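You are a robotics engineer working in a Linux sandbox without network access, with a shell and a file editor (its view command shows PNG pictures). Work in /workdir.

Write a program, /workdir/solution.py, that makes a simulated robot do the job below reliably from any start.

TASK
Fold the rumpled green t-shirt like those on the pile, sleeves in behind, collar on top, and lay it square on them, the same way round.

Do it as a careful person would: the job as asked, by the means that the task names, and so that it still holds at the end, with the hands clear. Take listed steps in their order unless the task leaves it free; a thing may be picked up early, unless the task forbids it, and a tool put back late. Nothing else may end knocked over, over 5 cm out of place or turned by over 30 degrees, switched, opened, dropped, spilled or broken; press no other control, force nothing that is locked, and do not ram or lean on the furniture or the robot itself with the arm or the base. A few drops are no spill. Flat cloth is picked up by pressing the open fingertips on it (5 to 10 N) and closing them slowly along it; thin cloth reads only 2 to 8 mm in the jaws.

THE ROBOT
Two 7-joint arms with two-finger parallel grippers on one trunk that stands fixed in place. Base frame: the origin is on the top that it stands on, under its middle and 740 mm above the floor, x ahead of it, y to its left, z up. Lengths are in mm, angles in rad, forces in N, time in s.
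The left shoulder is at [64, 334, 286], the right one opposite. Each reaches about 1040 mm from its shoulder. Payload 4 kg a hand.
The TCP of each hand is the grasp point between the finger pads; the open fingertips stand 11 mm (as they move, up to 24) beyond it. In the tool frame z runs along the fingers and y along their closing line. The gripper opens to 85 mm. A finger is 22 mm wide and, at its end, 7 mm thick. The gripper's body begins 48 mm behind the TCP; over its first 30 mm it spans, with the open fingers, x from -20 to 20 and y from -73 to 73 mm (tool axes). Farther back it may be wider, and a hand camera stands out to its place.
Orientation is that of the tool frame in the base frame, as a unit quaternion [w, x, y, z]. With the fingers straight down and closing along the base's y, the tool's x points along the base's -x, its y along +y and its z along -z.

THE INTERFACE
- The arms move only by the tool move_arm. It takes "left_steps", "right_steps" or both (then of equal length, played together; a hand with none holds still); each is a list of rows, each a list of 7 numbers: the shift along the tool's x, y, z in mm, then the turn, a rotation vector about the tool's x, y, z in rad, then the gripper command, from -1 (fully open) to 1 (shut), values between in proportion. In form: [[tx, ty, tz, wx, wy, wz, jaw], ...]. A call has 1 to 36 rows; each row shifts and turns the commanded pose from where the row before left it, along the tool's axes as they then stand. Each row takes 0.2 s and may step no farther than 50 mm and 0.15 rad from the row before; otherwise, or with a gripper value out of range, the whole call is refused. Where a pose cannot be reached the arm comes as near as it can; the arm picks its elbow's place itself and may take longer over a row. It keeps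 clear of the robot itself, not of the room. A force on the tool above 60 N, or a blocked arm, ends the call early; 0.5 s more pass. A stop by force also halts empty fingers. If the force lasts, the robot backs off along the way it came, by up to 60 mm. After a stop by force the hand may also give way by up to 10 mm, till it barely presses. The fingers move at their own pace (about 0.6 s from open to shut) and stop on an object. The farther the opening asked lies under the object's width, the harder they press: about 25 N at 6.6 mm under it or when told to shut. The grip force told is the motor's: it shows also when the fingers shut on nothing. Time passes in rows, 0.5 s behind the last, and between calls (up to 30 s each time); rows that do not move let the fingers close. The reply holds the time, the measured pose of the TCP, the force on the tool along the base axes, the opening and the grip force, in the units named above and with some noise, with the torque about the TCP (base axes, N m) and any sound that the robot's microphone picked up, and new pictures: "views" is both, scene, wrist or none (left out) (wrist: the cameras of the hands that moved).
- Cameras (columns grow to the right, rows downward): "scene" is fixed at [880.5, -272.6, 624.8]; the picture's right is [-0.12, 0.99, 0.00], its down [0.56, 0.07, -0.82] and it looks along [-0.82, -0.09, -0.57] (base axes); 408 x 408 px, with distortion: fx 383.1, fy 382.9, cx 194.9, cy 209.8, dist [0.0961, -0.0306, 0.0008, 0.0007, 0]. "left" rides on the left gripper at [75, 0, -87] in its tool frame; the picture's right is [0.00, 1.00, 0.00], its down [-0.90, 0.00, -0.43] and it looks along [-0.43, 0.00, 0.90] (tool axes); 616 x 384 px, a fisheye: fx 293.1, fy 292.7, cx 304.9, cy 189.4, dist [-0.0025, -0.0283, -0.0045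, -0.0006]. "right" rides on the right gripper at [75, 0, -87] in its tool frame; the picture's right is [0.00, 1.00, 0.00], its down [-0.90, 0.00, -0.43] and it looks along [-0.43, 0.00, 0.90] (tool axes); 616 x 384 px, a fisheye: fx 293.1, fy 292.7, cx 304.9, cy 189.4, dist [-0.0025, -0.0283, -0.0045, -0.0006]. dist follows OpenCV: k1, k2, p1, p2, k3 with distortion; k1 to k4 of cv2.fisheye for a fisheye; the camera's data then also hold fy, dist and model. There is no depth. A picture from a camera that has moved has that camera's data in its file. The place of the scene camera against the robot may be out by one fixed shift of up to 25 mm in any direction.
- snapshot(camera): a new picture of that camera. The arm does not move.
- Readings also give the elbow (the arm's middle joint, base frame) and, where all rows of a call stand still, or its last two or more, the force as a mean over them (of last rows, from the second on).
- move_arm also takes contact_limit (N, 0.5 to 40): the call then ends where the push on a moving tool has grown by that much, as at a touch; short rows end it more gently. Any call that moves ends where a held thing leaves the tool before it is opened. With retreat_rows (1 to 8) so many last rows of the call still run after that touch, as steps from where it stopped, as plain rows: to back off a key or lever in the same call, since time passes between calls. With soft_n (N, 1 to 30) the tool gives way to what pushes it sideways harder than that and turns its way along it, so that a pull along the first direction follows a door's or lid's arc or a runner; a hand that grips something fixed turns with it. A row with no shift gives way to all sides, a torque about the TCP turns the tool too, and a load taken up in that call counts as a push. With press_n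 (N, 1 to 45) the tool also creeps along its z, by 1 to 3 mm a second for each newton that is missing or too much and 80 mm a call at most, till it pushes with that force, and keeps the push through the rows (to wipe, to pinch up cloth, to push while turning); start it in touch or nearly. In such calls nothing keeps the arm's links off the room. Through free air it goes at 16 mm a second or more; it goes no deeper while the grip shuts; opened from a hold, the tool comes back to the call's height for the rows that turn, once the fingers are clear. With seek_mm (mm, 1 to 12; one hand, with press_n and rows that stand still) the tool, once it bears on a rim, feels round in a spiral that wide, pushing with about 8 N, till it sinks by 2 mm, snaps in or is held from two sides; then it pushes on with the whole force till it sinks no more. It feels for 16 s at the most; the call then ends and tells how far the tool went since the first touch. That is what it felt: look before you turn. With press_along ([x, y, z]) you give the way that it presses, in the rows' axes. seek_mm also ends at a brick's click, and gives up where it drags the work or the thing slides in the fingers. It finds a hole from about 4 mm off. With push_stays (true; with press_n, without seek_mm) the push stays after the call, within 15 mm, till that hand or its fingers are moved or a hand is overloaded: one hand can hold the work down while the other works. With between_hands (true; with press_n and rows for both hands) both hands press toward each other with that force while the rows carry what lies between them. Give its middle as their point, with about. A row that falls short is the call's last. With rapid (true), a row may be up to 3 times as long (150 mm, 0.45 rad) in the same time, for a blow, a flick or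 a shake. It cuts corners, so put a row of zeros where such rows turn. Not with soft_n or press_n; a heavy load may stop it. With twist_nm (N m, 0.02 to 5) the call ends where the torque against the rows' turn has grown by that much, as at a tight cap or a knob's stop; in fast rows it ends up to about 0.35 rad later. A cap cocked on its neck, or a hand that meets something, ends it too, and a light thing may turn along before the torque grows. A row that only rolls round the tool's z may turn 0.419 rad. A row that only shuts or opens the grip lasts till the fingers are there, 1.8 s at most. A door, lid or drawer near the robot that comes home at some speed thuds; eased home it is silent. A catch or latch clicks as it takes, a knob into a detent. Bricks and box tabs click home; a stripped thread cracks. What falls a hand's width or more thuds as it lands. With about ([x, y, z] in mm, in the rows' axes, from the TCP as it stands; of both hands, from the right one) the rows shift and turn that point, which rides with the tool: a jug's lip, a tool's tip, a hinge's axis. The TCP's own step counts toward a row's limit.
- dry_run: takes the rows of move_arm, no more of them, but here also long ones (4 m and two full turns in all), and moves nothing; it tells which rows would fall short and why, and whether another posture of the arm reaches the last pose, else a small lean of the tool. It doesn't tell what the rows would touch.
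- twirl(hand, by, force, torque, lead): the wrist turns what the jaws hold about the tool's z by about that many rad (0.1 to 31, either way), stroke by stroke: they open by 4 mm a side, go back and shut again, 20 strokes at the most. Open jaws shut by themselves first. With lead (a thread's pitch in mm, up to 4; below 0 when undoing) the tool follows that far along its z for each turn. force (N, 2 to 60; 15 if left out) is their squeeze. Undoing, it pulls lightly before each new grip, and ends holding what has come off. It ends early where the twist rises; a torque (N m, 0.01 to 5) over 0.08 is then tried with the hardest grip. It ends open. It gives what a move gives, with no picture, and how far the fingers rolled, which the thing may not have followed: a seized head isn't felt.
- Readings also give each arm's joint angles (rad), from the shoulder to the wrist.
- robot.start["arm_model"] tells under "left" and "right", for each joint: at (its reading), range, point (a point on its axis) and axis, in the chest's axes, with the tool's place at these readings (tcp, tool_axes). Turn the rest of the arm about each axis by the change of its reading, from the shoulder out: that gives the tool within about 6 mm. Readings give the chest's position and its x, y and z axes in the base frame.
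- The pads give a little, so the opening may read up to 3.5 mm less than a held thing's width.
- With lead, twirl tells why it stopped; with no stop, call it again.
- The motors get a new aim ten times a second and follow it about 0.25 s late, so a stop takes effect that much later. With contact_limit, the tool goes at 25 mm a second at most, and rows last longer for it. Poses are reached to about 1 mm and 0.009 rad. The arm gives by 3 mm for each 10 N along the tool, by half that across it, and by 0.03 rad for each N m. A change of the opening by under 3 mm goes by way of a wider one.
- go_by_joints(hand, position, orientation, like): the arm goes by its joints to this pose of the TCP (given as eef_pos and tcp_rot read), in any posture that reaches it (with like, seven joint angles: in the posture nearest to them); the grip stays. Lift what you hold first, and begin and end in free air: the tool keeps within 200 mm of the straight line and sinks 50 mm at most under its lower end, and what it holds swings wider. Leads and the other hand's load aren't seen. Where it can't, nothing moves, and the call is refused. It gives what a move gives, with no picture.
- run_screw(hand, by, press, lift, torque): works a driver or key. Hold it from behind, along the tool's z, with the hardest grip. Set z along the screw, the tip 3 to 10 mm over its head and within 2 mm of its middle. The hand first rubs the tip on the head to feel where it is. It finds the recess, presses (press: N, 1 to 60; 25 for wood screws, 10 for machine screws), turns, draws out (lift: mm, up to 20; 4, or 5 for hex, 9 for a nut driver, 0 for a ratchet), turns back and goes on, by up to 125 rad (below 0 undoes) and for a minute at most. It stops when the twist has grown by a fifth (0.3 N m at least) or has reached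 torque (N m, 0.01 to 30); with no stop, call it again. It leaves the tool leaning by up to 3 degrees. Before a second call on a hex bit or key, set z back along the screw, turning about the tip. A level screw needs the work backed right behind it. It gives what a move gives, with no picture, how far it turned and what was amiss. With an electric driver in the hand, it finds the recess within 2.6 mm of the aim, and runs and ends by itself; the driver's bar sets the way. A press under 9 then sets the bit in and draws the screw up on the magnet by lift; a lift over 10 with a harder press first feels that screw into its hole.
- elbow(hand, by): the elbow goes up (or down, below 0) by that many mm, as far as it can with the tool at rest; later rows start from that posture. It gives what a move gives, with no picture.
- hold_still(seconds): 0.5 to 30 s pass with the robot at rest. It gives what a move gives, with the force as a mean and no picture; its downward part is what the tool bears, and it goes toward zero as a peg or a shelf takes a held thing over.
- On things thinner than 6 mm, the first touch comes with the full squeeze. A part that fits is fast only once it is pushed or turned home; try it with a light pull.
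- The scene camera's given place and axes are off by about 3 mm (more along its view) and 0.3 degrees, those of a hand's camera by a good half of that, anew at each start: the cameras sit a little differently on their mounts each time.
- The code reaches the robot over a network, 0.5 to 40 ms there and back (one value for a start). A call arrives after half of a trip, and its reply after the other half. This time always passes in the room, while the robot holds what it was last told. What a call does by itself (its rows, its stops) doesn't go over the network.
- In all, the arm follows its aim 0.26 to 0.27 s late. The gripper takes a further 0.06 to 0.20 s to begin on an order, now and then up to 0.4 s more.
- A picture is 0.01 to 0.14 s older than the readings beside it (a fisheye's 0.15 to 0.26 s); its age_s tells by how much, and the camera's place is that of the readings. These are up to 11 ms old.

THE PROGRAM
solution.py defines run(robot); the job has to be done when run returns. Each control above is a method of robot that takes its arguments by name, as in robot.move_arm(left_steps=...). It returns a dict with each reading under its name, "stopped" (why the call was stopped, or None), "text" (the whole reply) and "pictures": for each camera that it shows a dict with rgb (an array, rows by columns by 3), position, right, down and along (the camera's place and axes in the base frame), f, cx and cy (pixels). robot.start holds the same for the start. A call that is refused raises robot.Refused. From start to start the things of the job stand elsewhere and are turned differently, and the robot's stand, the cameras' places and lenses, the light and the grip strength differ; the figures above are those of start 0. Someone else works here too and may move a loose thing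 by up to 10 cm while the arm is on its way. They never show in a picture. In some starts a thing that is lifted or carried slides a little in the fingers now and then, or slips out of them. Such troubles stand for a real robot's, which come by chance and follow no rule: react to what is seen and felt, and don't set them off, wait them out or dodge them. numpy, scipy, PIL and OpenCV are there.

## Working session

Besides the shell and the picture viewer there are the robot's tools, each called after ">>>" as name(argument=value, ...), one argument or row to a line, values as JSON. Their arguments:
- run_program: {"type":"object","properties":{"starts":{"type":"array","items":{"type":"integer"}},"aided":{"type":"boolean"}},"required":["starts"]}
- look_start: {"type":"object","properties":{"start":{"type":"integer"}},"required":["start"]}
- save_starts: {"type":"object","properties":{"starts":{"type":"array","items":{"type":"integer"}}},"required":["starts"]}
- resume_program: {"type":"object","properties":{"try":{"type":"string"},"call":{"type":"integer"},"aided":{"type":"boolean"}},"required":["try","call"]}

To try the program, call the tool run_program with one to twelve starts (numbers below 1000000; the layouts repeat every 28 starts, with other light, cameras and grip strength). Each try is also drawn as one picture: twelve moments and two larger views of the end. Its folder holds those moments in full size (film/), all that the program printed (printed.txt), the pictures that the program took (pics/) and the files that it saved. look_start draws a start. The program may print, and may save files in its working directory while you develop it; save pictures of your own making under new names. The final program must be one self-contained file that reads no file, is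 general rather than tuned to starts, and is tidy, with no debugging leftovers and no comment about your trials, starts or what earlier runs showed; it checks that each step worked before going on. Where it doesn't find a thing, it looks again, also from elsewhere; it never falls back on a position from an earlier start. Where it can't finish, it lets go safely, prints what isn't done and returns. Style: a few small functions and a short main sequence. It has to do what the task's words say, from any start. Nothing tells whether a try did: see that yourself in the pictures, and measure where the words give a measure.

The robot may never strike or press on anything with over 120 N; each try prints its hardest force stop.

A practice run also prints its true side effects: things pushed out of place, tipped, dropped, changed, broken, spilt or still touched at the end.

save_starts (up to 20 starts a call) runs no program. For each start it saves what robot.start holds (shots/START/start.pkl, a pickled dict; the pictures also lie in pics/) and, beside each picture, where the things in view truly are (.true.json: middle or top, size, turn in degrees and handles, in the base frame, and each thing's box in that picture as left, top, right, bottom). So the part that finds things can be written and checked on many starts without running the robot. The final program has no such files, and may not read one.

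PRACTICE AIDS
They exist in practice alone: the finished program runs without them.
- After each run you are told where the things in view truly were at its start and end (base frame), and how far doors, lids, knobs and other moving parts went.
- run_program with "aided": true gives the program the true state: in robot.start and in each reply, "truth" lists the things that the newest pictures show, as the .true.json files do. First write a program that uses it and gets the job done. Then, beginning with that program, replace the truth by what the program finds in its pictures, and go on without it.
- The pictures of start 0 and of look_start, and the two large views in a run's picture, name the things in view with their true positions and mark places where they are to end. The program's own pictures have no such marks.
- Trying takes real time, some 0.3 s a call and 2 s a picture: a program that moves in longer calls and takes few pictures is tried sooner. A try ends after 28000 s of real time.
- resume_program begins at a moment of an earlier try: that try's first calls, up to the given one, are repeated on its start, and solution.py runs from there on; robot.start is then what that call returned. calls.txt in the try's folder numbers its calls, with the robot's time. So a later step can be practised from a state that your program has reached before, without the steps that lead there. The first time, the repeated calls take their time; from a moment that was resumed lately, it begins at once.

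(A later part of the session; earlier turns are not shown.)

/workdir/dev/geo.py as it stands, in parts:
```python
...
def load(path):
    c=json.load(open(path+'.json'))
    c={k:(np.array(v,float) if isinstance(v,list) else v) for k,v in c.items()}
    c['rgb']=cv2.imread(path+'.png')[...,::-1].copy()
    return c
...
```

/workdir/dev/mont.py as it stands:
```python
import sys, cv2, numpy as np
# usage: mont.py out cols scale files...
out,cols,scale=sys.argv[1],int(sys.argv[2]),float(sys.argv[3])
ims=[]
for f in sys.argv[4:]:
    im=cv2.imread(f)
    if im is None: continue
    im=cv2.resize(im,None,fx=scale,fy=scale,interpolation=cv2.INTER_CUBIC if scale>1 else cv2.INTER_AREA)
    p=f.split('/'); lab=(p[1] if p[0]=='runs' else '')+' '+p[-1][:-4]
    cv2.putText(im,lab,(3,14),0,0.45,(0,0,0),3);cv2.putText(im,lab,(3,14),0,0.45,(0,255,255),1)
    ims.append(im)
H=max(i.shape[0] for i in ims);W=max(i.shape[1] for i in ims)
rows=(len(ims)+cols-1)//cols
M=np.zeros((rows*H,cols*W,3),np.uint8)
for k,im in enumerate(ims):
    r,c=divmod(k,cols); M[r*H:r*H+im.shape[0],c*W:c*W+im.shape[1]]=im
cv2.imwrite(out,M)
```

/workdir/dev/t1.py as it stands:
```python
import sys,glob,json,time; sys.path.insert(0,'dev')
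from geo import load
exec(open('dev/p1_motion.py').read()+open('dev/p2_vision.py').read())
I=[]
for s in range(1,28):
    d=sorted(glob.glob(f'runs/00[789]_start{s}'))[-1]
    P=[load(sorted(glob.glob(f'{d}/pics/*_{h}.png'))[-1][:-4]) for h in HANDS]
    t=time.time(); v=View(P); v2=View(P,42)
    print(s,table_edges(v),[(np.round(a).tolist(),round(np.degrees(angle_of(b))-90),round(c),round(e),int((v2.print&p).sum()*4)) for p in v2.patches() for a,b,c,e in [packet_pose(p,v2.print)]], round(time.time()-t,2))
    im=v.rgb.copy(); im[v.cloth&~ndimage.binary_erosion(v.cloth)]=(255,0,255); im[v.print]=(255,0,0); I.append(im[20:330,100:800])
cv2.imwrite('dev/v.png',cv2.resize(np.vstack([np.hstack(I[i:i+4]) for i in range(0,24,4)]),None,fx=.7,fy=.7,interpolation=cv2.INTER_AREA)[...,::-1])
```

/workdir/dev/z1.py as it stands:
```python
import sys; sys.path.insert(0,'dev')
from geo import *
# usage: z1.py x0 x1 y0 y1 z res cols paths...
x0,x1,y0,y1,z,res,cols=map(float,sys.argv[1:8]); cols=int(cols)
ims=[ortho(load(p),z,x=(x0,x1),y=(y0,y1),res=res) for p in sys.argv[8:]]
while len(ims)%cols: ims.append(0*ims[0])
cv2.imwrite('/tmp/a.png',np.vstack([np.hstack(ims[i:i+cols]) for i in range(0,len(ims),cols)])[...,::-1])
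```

```bash
cd /workdir; ls runs/010_start0/pics runs/006_start0/pics| tr '\n' ' '; sed -n '/^def pinch/,$p' runs/010_start0/solution.py; sed -n '/^def hang/,/^def run/p' runs/013_start0/solution.py; python3 dev/z1.py 60 560 -660 40 10 1.1 3 runs/011_start0/pics/019_left runs/012_start0/pics/029_right runs/012_start0/pics/029_left runs/013_start0/pics/042_left runs/013_start0/pics/042_right runs/011_start0/pics/014_right
```

```text
runs/006_start0/pics: 000_left.json 000_left.png 000_right.json 000_right.png 000_scene.json 000_scene.png 005_right.json 005_right.png 007_scene.json 007_scene.png 008_left.json 008_left.png 009_scene.json 009_scene.png 010_left.json 010_left.png 010_right.json 010_right.png 010_scene.json 010_scene.png  runs/010_start0/pics: 013_left.json 013_left.png 013_right.json 013_right.png 013_scene.json 013_scene.png 018_left.json 018_left.png 018_right.json 018_right.png 018_scene.json 018_scene.png 019_scene.json 019_scene.png 020_left.json 020_left.png 020_right.json 020_right.png 020_scene.json 020_scene.png def pinch(A, pts, z=24):
    A.go({h: ([p[0],p[1],70], down(p[2]), -0.2) for h,p in pts.items()}, {h: ([p[0],p[1],z],) for h,p in pts.items()}, hold=1)
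    A.go({**{h: (None,None,1) for h in pts},'rows':3}, hold=0, press_n=7)
def run(robot):
    A = Arms(robot)
    A.go({'left': ([250,-130,200],down(0.8)), 'right': ([430,-330,200],down(0.8))})
    pinch(A, {'left': (200,-195,2.7-np.pi+0.9), 'right': (432,-285,0.1)})
    A.go({'left': ([220,-120,450],), 'right': ([420,-320,450],)},{'left': ([400,-100,480],down(0,0.2)), 'right': ([400,-380,480],down(0,0.2))}, hold=2, views='both')
    A.go({'left': ([540,-100,400],down(0,0.2)), 'right': ([540,-380,400],down(0,0.2))},{'left': ([400,-100,200],down(0,-.2)), 'right': ([400,-380,200],down(0,-.2))}, {'left': ([200,-100,40],down(0,-.4)), 'right': ([200,-380,40],down(0,-.4))}, views='scene')
    A.go({'left': (None,None,-0.4),'right': (None,None,-0.4),'rows':3},{'left': ([250,-50,200],), 'right': ([250,-430,200],)},{'left': ([330,-50,420],down(0,-0.35)), 'right': ([330,-430,420],down(0,-0.35))}, hold=2, views='both')
def hang(A, y, front):
    span = np.linalg.norm(A.pos("left") - A.pos("right")) + 2
    def both(x, z, lean=0):
        return {h: ((x, y + s * span / 2, z), leaned(facing(h, np.array([300, y + s * span / 2]), X), X, lean)) for h, s in zip(HANDS, (1, -1))}
    A.go({h: (A.pos(h) + 100 * Z,) for h in HANDS}, both(front - 60, 400), both(front + 40, 400), views="scene")
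    A.go(both(front + 40, 200), both(330, 70), both(150, 14, 0.3), views="scene")
    return both

def run(robot):
```

View /tmp/a.png

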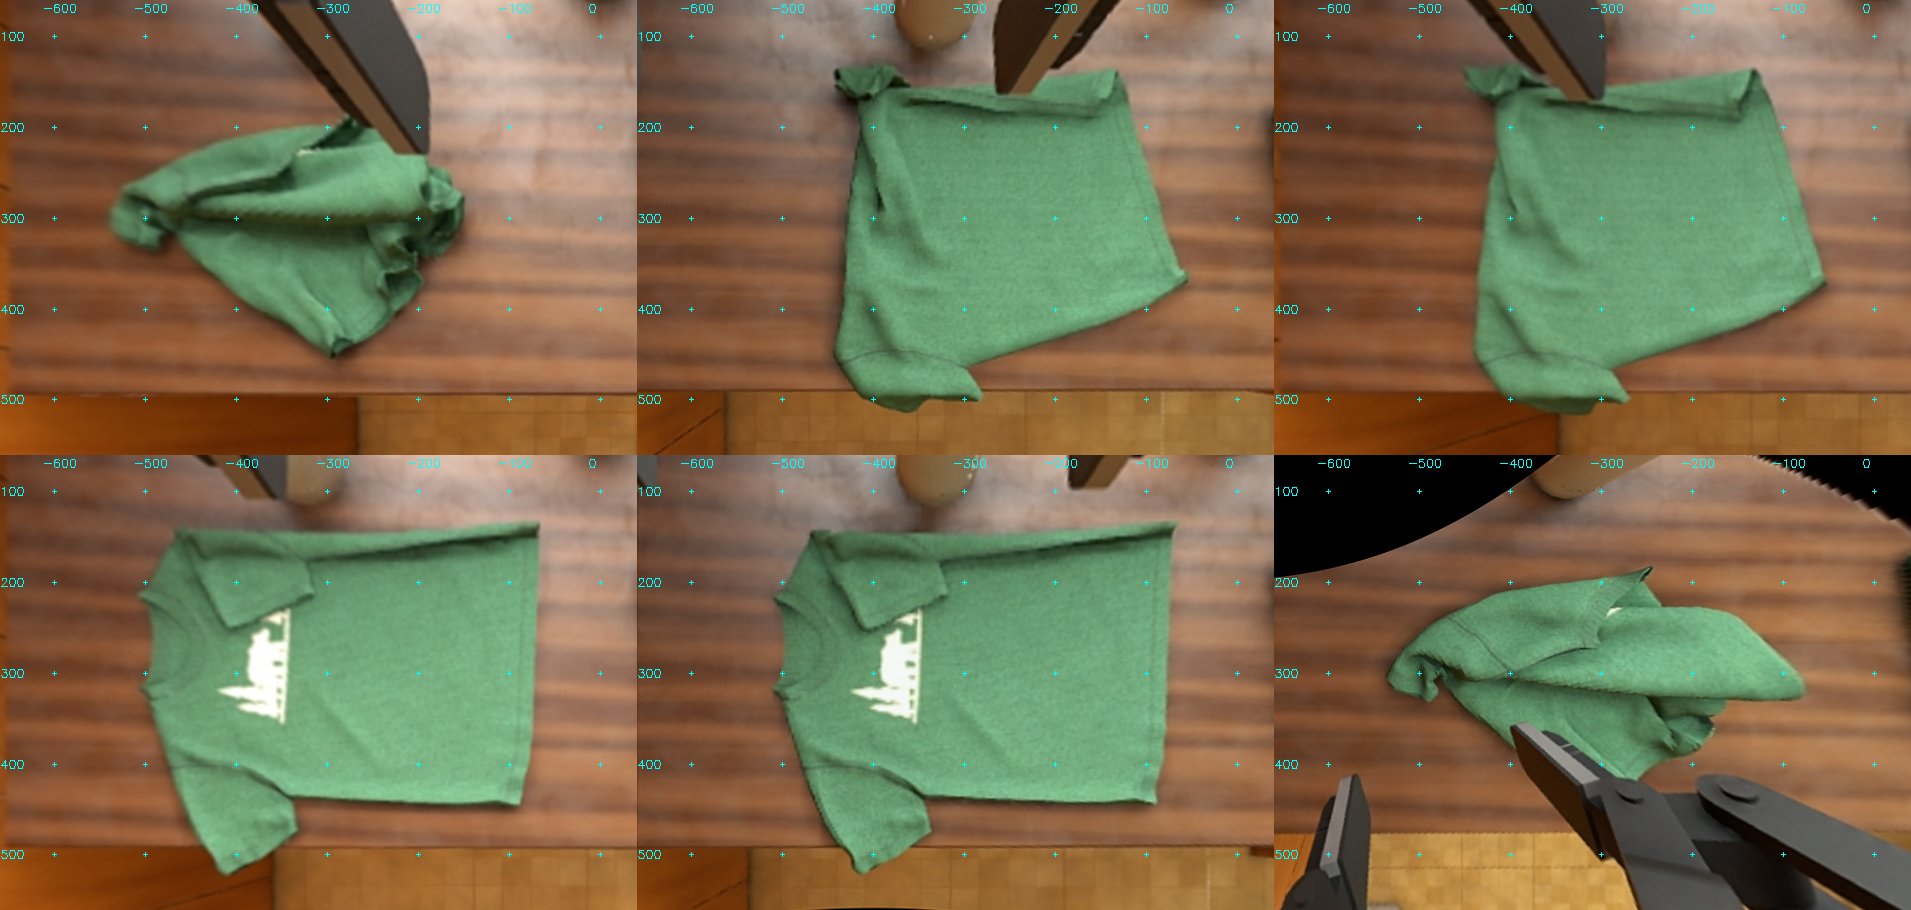

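View /workdir/runs/013_start0/film.png

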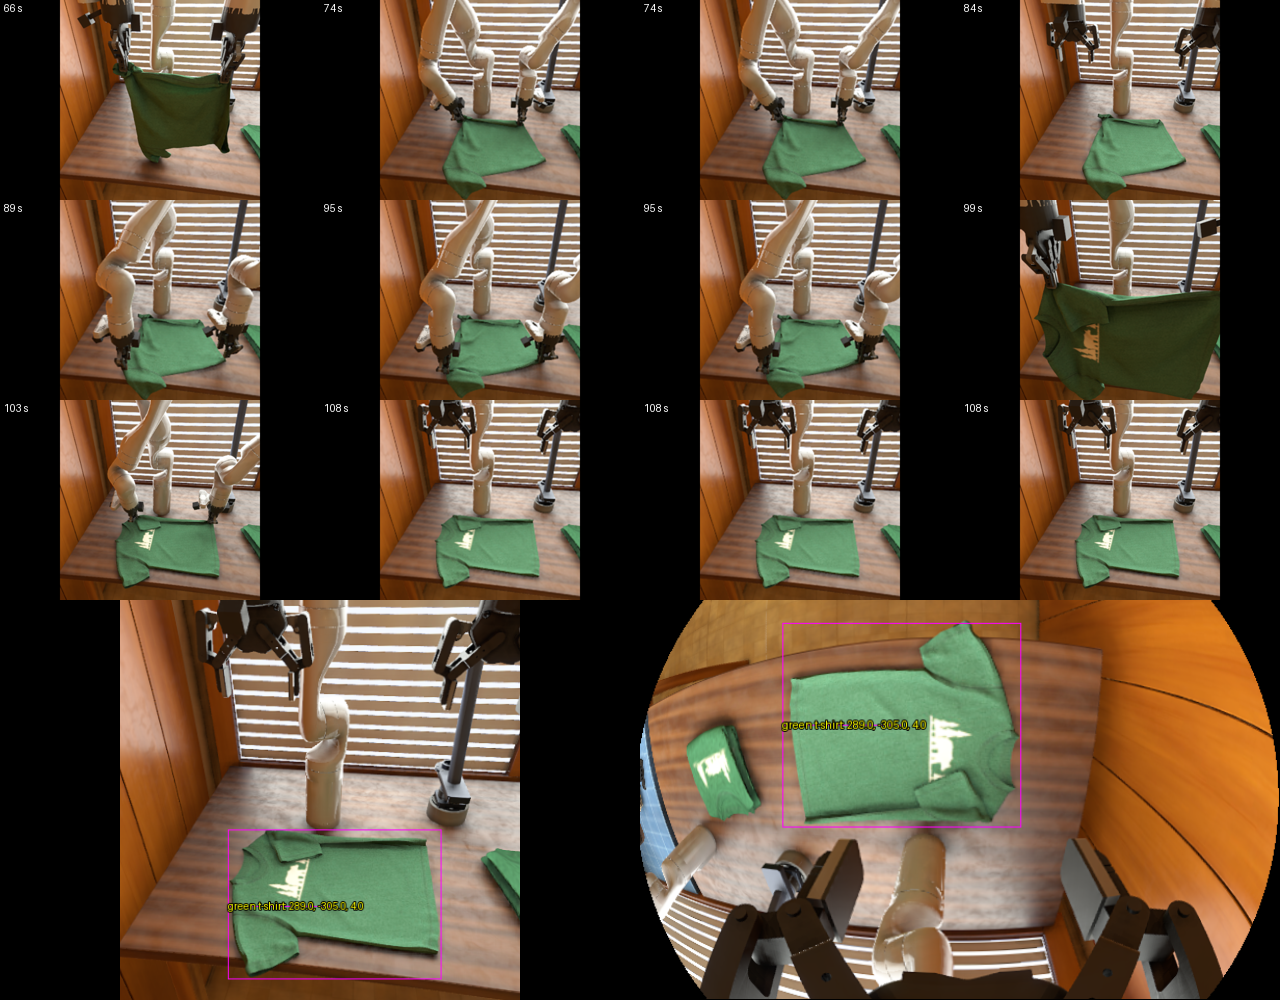

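```bash
cd /workdir; cat shots/0/pics/*scene.true.json | head -60; python3 dev/t1.py; python3 - <<'E'
import pickle,numpy as np
np.set_printoptions(precision=2,suppress=True,linewidth=200)
for s in range(28):
    S=pickle.load(open(f'/workdir/shots/{s}/start.pkl','rb'))
    print(s,np.round(S['left_eef_pos']),np.array(S['left_joint angles']),np.round(S['right_eef_pos']),np.array(S['right_joint angles']))
print(S['arm_model']['left']['range'], S.keys())
E
sed -n '/^def run/,$p' runs/006_start0/solution.py
```

```text
{"time_s": 0.0, "things": [{"name": "green t-shirt", "centre": [309.0, -297.0, 26.0], "corners": [[412.0, -353.0, 5.0], [385.0, -231.0, 31.0], [229.0, -189.0, 7.0], [255.0, -398.0, 8.0]], "top_z": 73.0, "box": [144, 257, 268, 334]}, {"name": "folded green t-shirt", "centre": [257.0, 152.0, 31.0], "size": [189.0, 229.0, 21.0], "yaw": 101.0, "tilt": 0, "foot_top_z": [21.0, 42.0], "box": [374, 253, 410, 309]}, {"name": "folded green t-shirt", "centre": [246.0, 140.0, 10.0], "size": [189.0, 229.0, 21.0], "yaw": 98.0, "tilt": 0, "foot_top_z": [-2.0, 22.0], "box": [368, 260, 411, 331]}]}1 (np.float64(490.0), np.float64(-416.0)) [([310.0, 429.0], -260, 217, 188, 3620), ([327.0, -122.0], 0, 244, 174, 0)] 0.86
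2 (np.float64(492.0), np.float64(-466.0)) [([327.0, 453.0], -259, 215, 187, 5192), ([299.0, -175.0], 25, 242, 174, 0)] 0.83
3 (np.float64(494.0), np.float64(-466.0)) [([307.0, 368.0], 65, 219, 181, 3284), ([292.0, -166.0], -3, 244, 176, 0)] 0.74
4 (np.float64(390.0), np.float64(-420.0)) [([270.0, -94.0], 29, 246, 173, 0), ([140.0, 510.0], -69, 214, 174, 0)] 0.7
5 (np.float64(490.0), np.float64(-464.0)) [([286.0, 414.0], -260, 212, 185, 4300), ([293.0, -95.0], 59, 234, 198, 0)] 0.83
6 (np.float64(490.0), np.float64(-754.0)) [([222.0, 158.0], -260, 217, 180, 4348), ([275.0, -387.0], 9, 233, 176, 0)] 0.73
7 (np.float64(490.0), np.float64(-462.0)) [([315.0, 450.0], 82, 212, 182, 4704), ([311.0, -132.0], 36, 231, 172, 0)] 0.74
8 (np.float64(490.0), np.float64(-760.0)) [([226.0, 149.0], -265, 216, 180, 4684), ([296.0, -476.0], 0, 212, 196, 0)] 0.74
9 (np.float64(490.0), np.float64(-466.0)) [([288.0, 501.0], -251, 214, 192, 3512), ([375.0, -186.0], 15, 240, 172, 0)] 0.79
10 (np.float64(490.0), np.float64(-566.0)) [([292.0, 341.0], 66, 215, 180, 4312), ([332.0, -205.0], -7, 242, 175, 0)] 0.75
11 (np.float64(490.0), np.float64(-464.0)) [([334.0, 398.0], -264, 215, 184, 3768), ([306.0, -180.0], 41, 246, 176, 0)] 0.72
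12 (np.float64(490.0), np.float64(-760.0)) [([283.0, 143.0], 63, 216, 186, 4472), ([299.0, -469.0], 87, 202, 198, 0)] 0.65
13 (np.float64(486.0), np.float64(-668.0)) [([260.0, 132.0], 86, 215, 203, 4460), ([284.0, -295.0], 0, 238, 176, 0)] 0.66
14 (np.float64(490.0), np.float64(-470.0)) [([280.0, 446.0], -242, 216, 187, 4248), ([346.0, -165.0], 37, 243, 173, 0)] 0.68
15 (np.float64(490.0), np.float64(-414.0)) [([295.0, 402.0], -266, 214, 181, 3852), ([269.0, -139.0], 25, 242, 173, 0)] 0.68
16 (np.float64(486.0), np.float64(-760.0)) [([255.0, 128.0], -256, 214, 203, 3984), ([266.0, -465.0], 81, 206, 204, 0)] 0.72
17 (np.float64(488.0), np.float64(-764.0)) [([340.0, 76.0], 84, 216, 202, 4412), ([379.0, -401.0], 10, 237, 171, 0)] 0.65
18 (np.float64(490.0), np.float64(-466.0)) [([279.0, 445.0], 89, 215, 183, 3872), ([272.0, -114.0], -158, 247, 173, 60)] 0.64
19 (np.float64(488.0), np.float64(-464.0)) [([292.0, 473.0], -259, 215, 185, 4416), ([277.0, -107.0], 72, 225, 200, 0)] 0.81
20 (np.float64(486.0), np.float64(-764.0)) [([237.0, 117.0], 66, 223, 196, 5408), ([303.0, -375.0], 24, 236, 173, 0)] 0.68
21 (np.float64(486.0), np.float64(-418.0)) [([244.0, 542.0], 75, 203, 182, 4500), ([292.0, -134.0], 28, 241, 173, 0)] 0.92
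22 (np.float64(488.0), np.float64(-468.0)) [([305.0, 362.0], 69, 215, 179, 4372), ([303.0, -127.0], 7, 242, 171, 0)] 0.82
23 (np.float64(486.0), np.float64(-466.0)) [([292.0, 416.0], 80, 214, 180, 4824), ([294.0, -96.0], 14, 245, 171, 0)] 0.67
24 (np.float64(438.0), np.float64(-420.0)) [([237.0, 522.0], -242, 217, 190, 3900), ([279.0, -70.0], 0, 240, 174, 0)] 0.66
25 (np.float64(486.0), np.float64(-768.0)) [([327.0, -459.0], 8, 237, 173, 0), ([236.0, 87.0], 68, 226, 195, 4780)] 0.69
26 (np.float64(440.0), np.float64(-414.0)) [([295.0, -48.0], 34, 238, 173, 0), ([174.0, 536.0], 72, 211, 198, 0)] 0.69
27 (np.float64(490.0), np.float64(-466.0)) [([288.0, 416.0], -238, 216, 183, 4020), ([274.0, -115.0], 40, 248, 174, 0)] 0.61
0 [452. -86. 269.] [ 0.74  0.67 -0.16  1.02  0.1   1.45  2.27] [ 430. -579.  305.] [-0.29  0.35  0.44  1.47 -0.15  1.36 -2.4 ]
1 [542.  37. 284.] [ 0.4   0.66 -0.31  1.02  0.19  1.49  2.48] [ 511. -348.  289.] [ 0.66  0.52  1.12  1.5  -0.47  1.42 -2.65]
2 [460. -16. 365.] [ 0.71  0.54 -0.    0.95  0.    1.66  2.43] [ 453. -438.  289.] [ 0.38  0.33  0.89  1.64 -0.26  1.3  -2.59]
3 [460.   8. 366.] [ 0.67  0.49 -0.01  1.02  0.01  1.63  2.46] [ 287. -359.  261.] [-1.75 -0.47 -1.06  2.12 -0.43  1.3  -2.28]
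4 [459. -28. 365.] [ 0.75  0.56  0.04  0.91 -0.02  1.67  2.43] [ 308. -341.  277.] [-1.78 -0.53 -1.1   2.03 -0.47  1.39 -2.3 ]
5 [459.  29. 360.] [ 0.25  0.56 -0.79  1.08  0.39  1.64  2.22] [ 278. -366.  302.] [-1.68 -0.48 -0.92  2.02 -0.38  1.44 -2.27]
6 [457. -51. 365.] [ 0.82  0.6   0.13  0.84 -0.08  1.71  2.42] [ 462. -523.  284.] [ 0.03  0.39  0.7   1.52 -0.26  1.32 -2.44]
7 [456. -55. 365.] [ 0.79  0.61  0.06  0.82 -0.03  1.71  2.39] [ 286. -360.  283.] [-1.65 -0.43 -0.99  2.06 -0.37  1.35 -2.35]
8 [370. -69. 365.] [ 0.94  0.47  0.06  1.06 -0.03  1.61  2.25] [ 439. -611.  303.] [-0.35  0.41  0.45  1.38 -0.18  1.39 -2.34]
9 [459.  28. 365.] [ 0.55  0.47 -0.17  1.07  0.08  1.61  2.44] [ 460. -425.  272.] [ 0.48  0.38  1.01  1.67 -0.34  1.28 -2.54]
10 [452. -84. 257.] [ 0.89  0.67  0.16  1.07 -0.1   1.42  2.4 ] [ 368. -523.  365.] [-0.07  0.12  0.57  1.56 -0.07  1.48 -2.5 ]
11 [458. -42. 365.] [ 0.77  0.58  0.05  0.87 -0.03  1.69  2.41] [ 464. -421.  278.] [ 0.45  0.37  0.94  1.64 -0.31  1.29 -2.59]
12 [454. -72. 365.] [ 0.9   0.65  0.28  0.76 -0.17  1.75  2.44] [ 327. -498.  350.] [-0.52  0.01  0.05  1.71  0.    1.42 -2.57]
13 [536. -89. 269.] [ 0.64  0.88 -0.28  0.63  0.21  1.64  2.34] [ 470. -523.  286.] [ 0.04  0.41  0.72  1.5  -0.27  1.34 -2.44]
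14 [457. -54. 365.] [ 0.66  0.62 -0.26  0.81  0.15  1.72  2.29] [ 440. -447.  362.] [ 0.46  0.28  1.03  1.48 -0.24  1.52 -2.57]
15 [542.  45. 302.] [ 0.37  0.65 -0.35  0.99  0.21  1.53  2.48] [ 462. -399.  351.] [ 0.59  0.33  1.08  1.48 -0.28  1.51 -2.66]
16 [543. -21. 291.] [ 0.57  0.74 -0.15  0.82  0.1   1.58  2.46] [ 396. -444.  298.] [ 0.79  0.38  1.53  1.77 -0.39  1.36 -2.32]
17 [369. -73. 349.] [ 0.88  0.48 -0.07  1.09  0.03  1.57  2.21] [ 465. -567.  261.] [-0.19  0.44  0.52  1.49 -0.22  1.27 -2.41]
18 [543.   5. 279.] [ 0.41  0.73 -0.44  0.93  0.29  1.53  2.39] [ 438. -449.  364.] [ 0.47  0.28  1.05  1.48 -0.24  1.53 -2.57]
19 [544.   7. 305.] [ 0.47  0.71 -0.28  0.87  0.18  1.59  2.46] [ 359. -408.  338.] [-0.2   0.    0.05  1.76  0.    1.38 -2.88]
20 [458. -45. 365.] [ 0.78  0.59  0.05  0.85 -0.03  1.7   2.4 ] [ 457. -553.  314.] [-0.09  0.39  0.64  1.42 -0.23  1.41 -2.41]
21 [460.   5. 362.] [ 0.7   0.5   0.04  1.02 -0.02  1.62  2.48] [ 442. -316.  284.] [-2.23 -0.84 -1.32  1.68 -0.81  1.68 -2.24]
22 [459. -26. 365.] [ 0.74  0.56  0.04  0.92 -0.02  1.67  2.43] [ 434. -452.  278.] [ 0.46  0.34  1.05  1.71 -0.31  1.28 -2.48]
23 [460. -12. 365.] [ 0.6   0.54 -0.21  0.95  0.11  1.66  2.37] [ 279. -365.  322.] [-1.7  -0.5  -0.89  1.97 -0.38  1.51 -2.24]
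24 [459.  25. 365.] [ 0.61  0.47 -0.07  1.07  0.03  1.61  2.47] [ 310. -340.  308.] [-1.75 -0.52 -1.04  1.95 -0.45  1.49 -2.33]
25 [457. -51. 365.] [ 0.66  0.62 -0.25  0.83  0.15  1.71  2.3 ] [ 440. -597.  257.] [-0.38  0.42  0.36  1.51 -0.15  1.24 -2.39]
26 [458.  37. 365.] [ 0.58  0.45 -0.08  1.1   0.04  1.6   2.48] [ 375. -393.  341.] [-2.37 -0.83 -1.04  1.7  -0.73  1.86 -1.87]
27 [458. -40. 365.] [ 0.64  0.6  -0.24  0.86  0.14  1.7   2.32] [ 401. -367.  297.] [-2.27 -0.77 -1.25  1.76 -0.72  1.66 -2.08]
[[-3.05433, 3.05433], [-2.19911, 2.19911], [-3.05433, 3.05433], [0.03491, 2.53073], [-3.05433, 3.05433], [-2.04204, 2.04204], [-3.05433, 3.05433]] dict_keys(['stopped', 'text', 'clock', 'left_eef_pos', 'left_tcp_rot', 'left_ft_force', 'left_moment', 'left_gripper_width', 'left_grip_force', 'left_joint angles', 'left_elbow', 'right_eef_pos', 'right_tcp_rot', 'right_ft_force', 'right_moment', 'right_gripper_width', 'right_grip_force', 'right_joint angles', 'right_elbow', 'chest position', 'chest axes', 'pictures', 'arm_model'])
def run(robot):
    k = int(os.getcwd().split('start')[-1])//28
    print('t0', time.ctime())
    A = Arms(robot)
    x, y, yaw = [(243,-203,1.57),(310,-200,1.57),(320,-418,1.57),(398,-330,0.0)][k]
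    A.go({'left': ([400,250,480], down(np.pi/2,-1.5)), 'right': ([x,y,100], down(yaw,0), -0.4)}, hold=1)
    A.go({'right': ([x,y,30],)}, hold=1)
    A.go({'right': ([x,y,5],), 'step':5}, contact_limit=5)
    A.go({'right': (None,None,1),'rows':5}, hold=2, press_n=7, views='wrist')
    A.go({'right': ([x,y,300],)}, {'right': ([380,-250,400],down(0.3,0.3))}, {'right': ([380,-250,720],down(0.3,1.1))}, views='scene')
    print(A.state.get('truth'))
    A.snap('left')
    A.go({'right': ([330,-50,450],down(0.3,0.3))}, {'right': ([320,-250,220],down(0.3,0))}, {'right': ([300,-520,30],down(0.3,0))}, views='scene')
    A.go({'right': (None,None,-0.6),'rows':3},{'right': ([300,-520,200],), 'left': ([380,-150,400],down(0,-0.3))}, hold=1, views='both')
    print(A.state.get('truth'))
    print('t1', time.ctime())
```

View /workdir/dev/v.png

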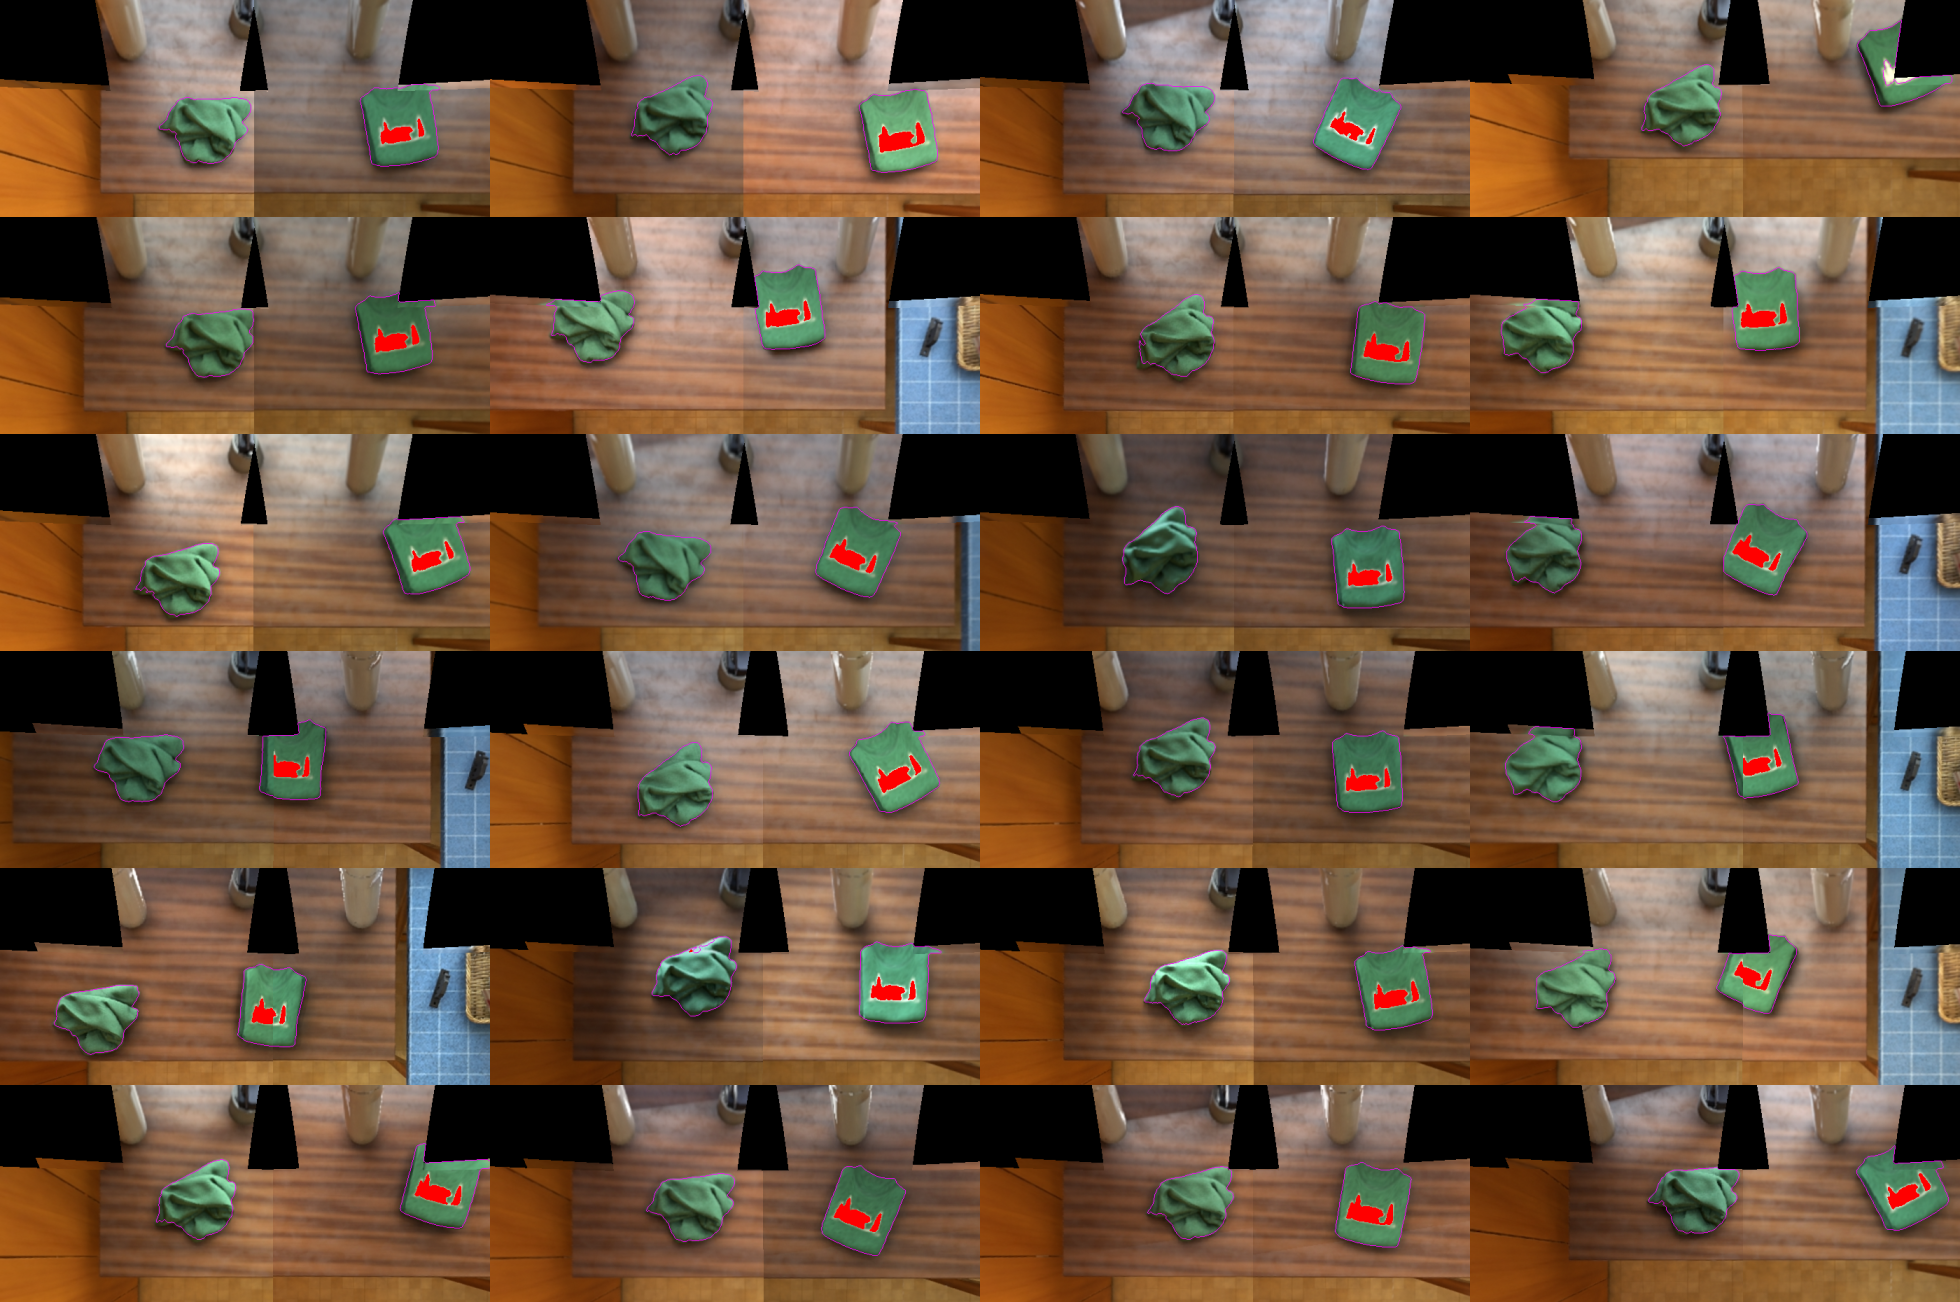

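```bash
cd /workdir; python3 dev/mont.py /tmp/b.png 4 0.8 runs/006_start{0,28,56,84}/pics/007_scene.png runs/006_start{0,28,56,84}/pics/008_left.png runs/006_start{0,28,56,84}/pics/009_scene.png runs/006_start{0,28,56,84}/pics/010_left.png; cat runs/006_start0/printed.txt | cut -c1-400
```

```text
t0 Mon Dec 21 17:58:24 2026
move 16 rt 2.5 clk 3.8  l [399.8, 248.8, 480.5] w85.2 F[0.7, -0.5, -0.2] r [243.8, -205.1, 101.0] w59.2 F[-0.4, -0.6, -0.1]
move 3 rt 4.3 clk 6.2  r [246.9, -199.7, 43.4] w59.2 F[0.0, -0.2, 0.2]
move 8 rt 4.6 clk 7.2  r [246.7, -199.2, 39.1] w59.2 F[-0.5, -0.6, 1.3]
move 7 rt 55.4 clk 18.4  r [248.0, -198.7, 30.4] w22.1 F[0.0, -0.4, 0.4]
move 24 rt 35.2 clk 24.1  r [373.9, -250.8, 720.8] w3.7 F[0.7, 0.1, -0.2]
[{'name': 'green t-shirt', 'centre': [400.0, -244.0, 469.0], 'corners': [[451.0, -162.0, 351.0], [410.0, -166.0, 354.0], [328.0, -288.0, 372.0], [443.0, -324.0, 349.0]], 'top_z': 728.0}]
move 23 rt 32.4 clk 29.7  r [306.3, -519.0, 28.5] w4.1 F[-1.4, 1.4, 6.5]
move 18 rt 26.5 clk 35.5  l [382.6, -108.1, 409.7] w85.2 F[-0.3, -0.1, 0.2] r [298.0, -518.8, 187.7] w69.0 F[0.1, 0.2, 0.5]
[{'name': 'green t-shirt', 'centre': [300.0, -307.0, 12.0], 'corners': [[320.0, -516.0, 8.0], [349.0, -129.0, 9.0], [183.0, -180.0, 7.0], [280.0, -520.0, 9.0]], 'top_z': 36.0}]
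t1 Mon Dec 21 18:01:07 2026
```

View /tmp/b.png

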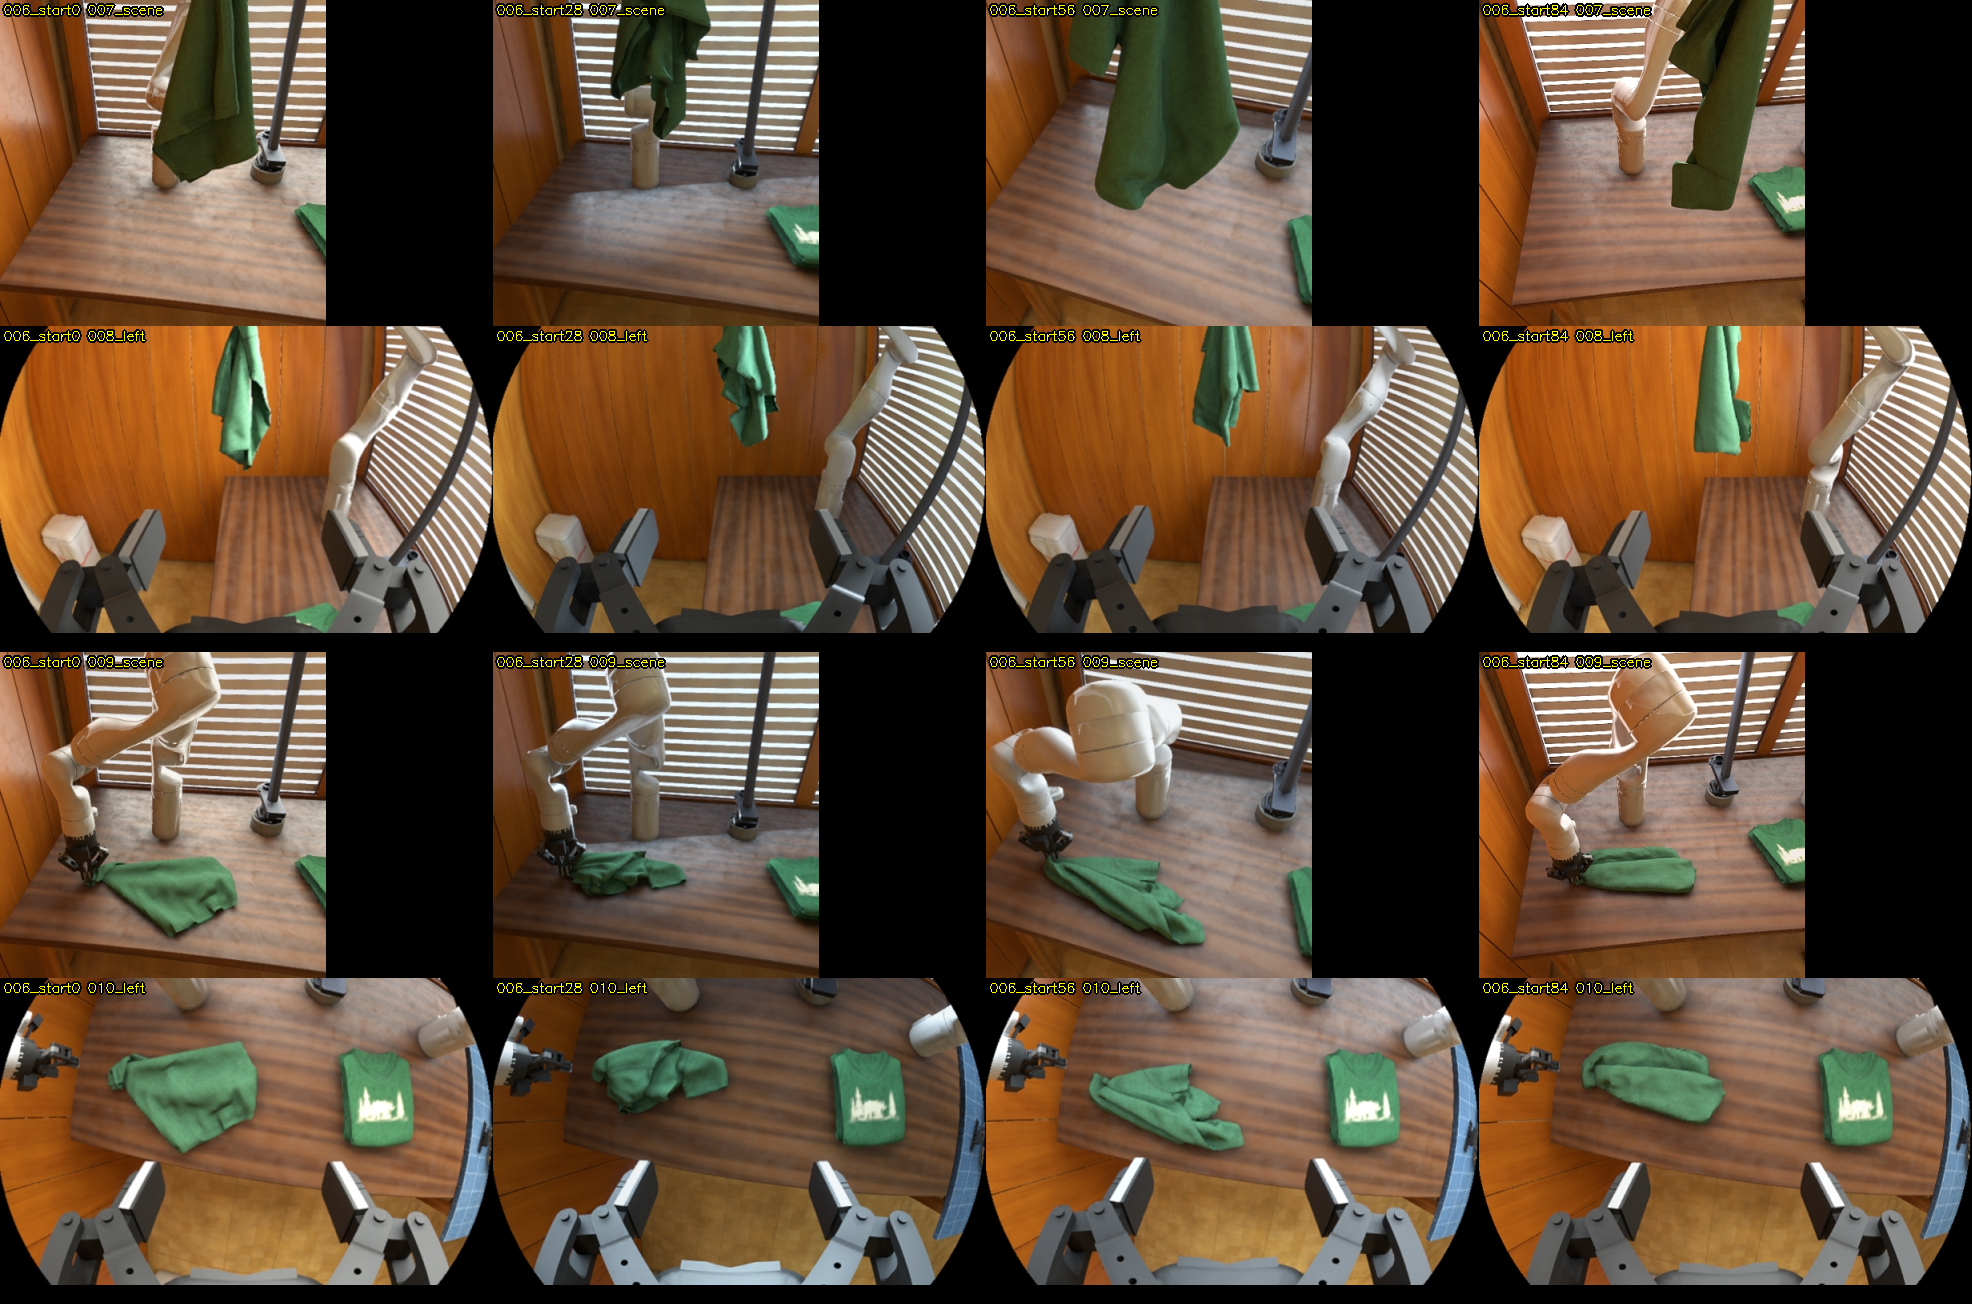

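```bash
cd /workdir; cut -c1-150 runs/011_start0/calls.txt; echo; cut -c1-150 runs/010_start0/calls.txt; python3 dev/mont.py /tmp/b.png 4 0.8 runs/010_start0/pics/*.png runs/011_start0/pics/014*.png runs/011_start0/pics/019*.png
```

```text
1 3.8 s move_arm
2 6.2 s move_arm
3 7.2 s move_arm
4 18.4 s move_arm
5 24.1 s move_arm
6 24.2 s snapshot
7 29.7 s move_arm
8 35.6 s move_arm
9 43.4 s go_by_joints
10 51.0 s go_by_joints
11 51.1 s snapshot
12 55.0 s move_arm
13 61.7 s move_arm
14 65.5 s move_arm
15 67.4 s move_arm
16 70.6 s move_arm
17 77.4 s move_arm

1 3.8 s move_arm
2 6.2 s move_arm
3 7.2 s move_arm
4 18.3 s move_arm
5 24.2 s move_arm
6 24.3 s snapshot
7 29.8 s move_arm
8 35.6 s move_arm
9 37.8 s move_arm
10 40.5 s move_arm
11 42.5 s move_arm
12 46.0 s move_arm
13 51.0 s move_arm
14 56.1 s move_arm
```

View /tmp/b.png

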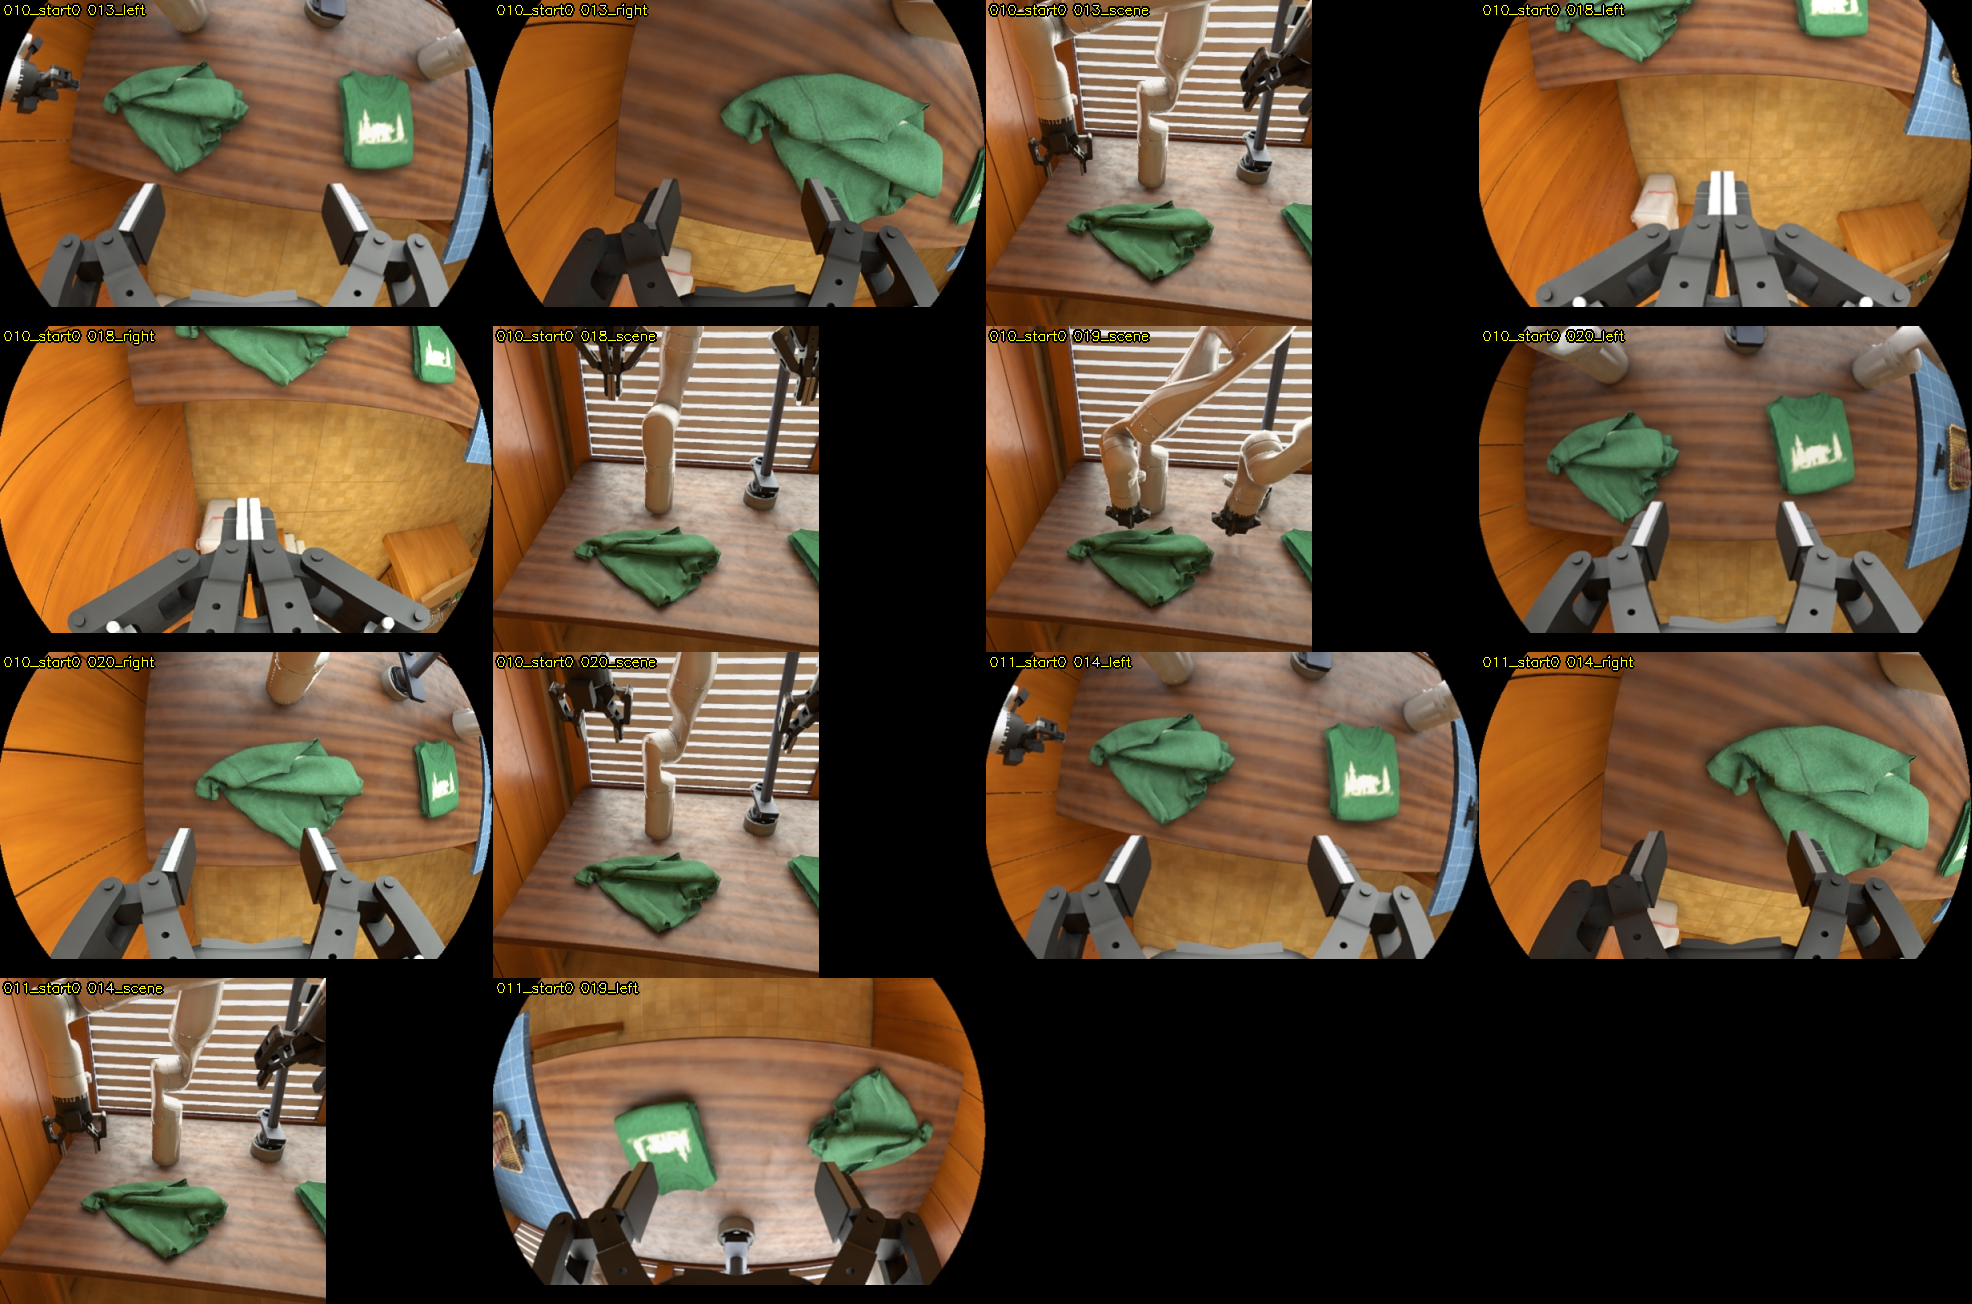

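```bash
cd /workdir; python3 dev/z1.py 100 500 -300 -20 6 0.6 3 runs/019_start0/pics/047_left runs/019_start0/pics/058_left runs/019_start0/pics/066_left; python3 dev/mont.py /tmp/b.png 3 1.5 runs/019_start0/pics/0{54,55,63,72,73,74}_scene.png
```

```text
(no output)
```

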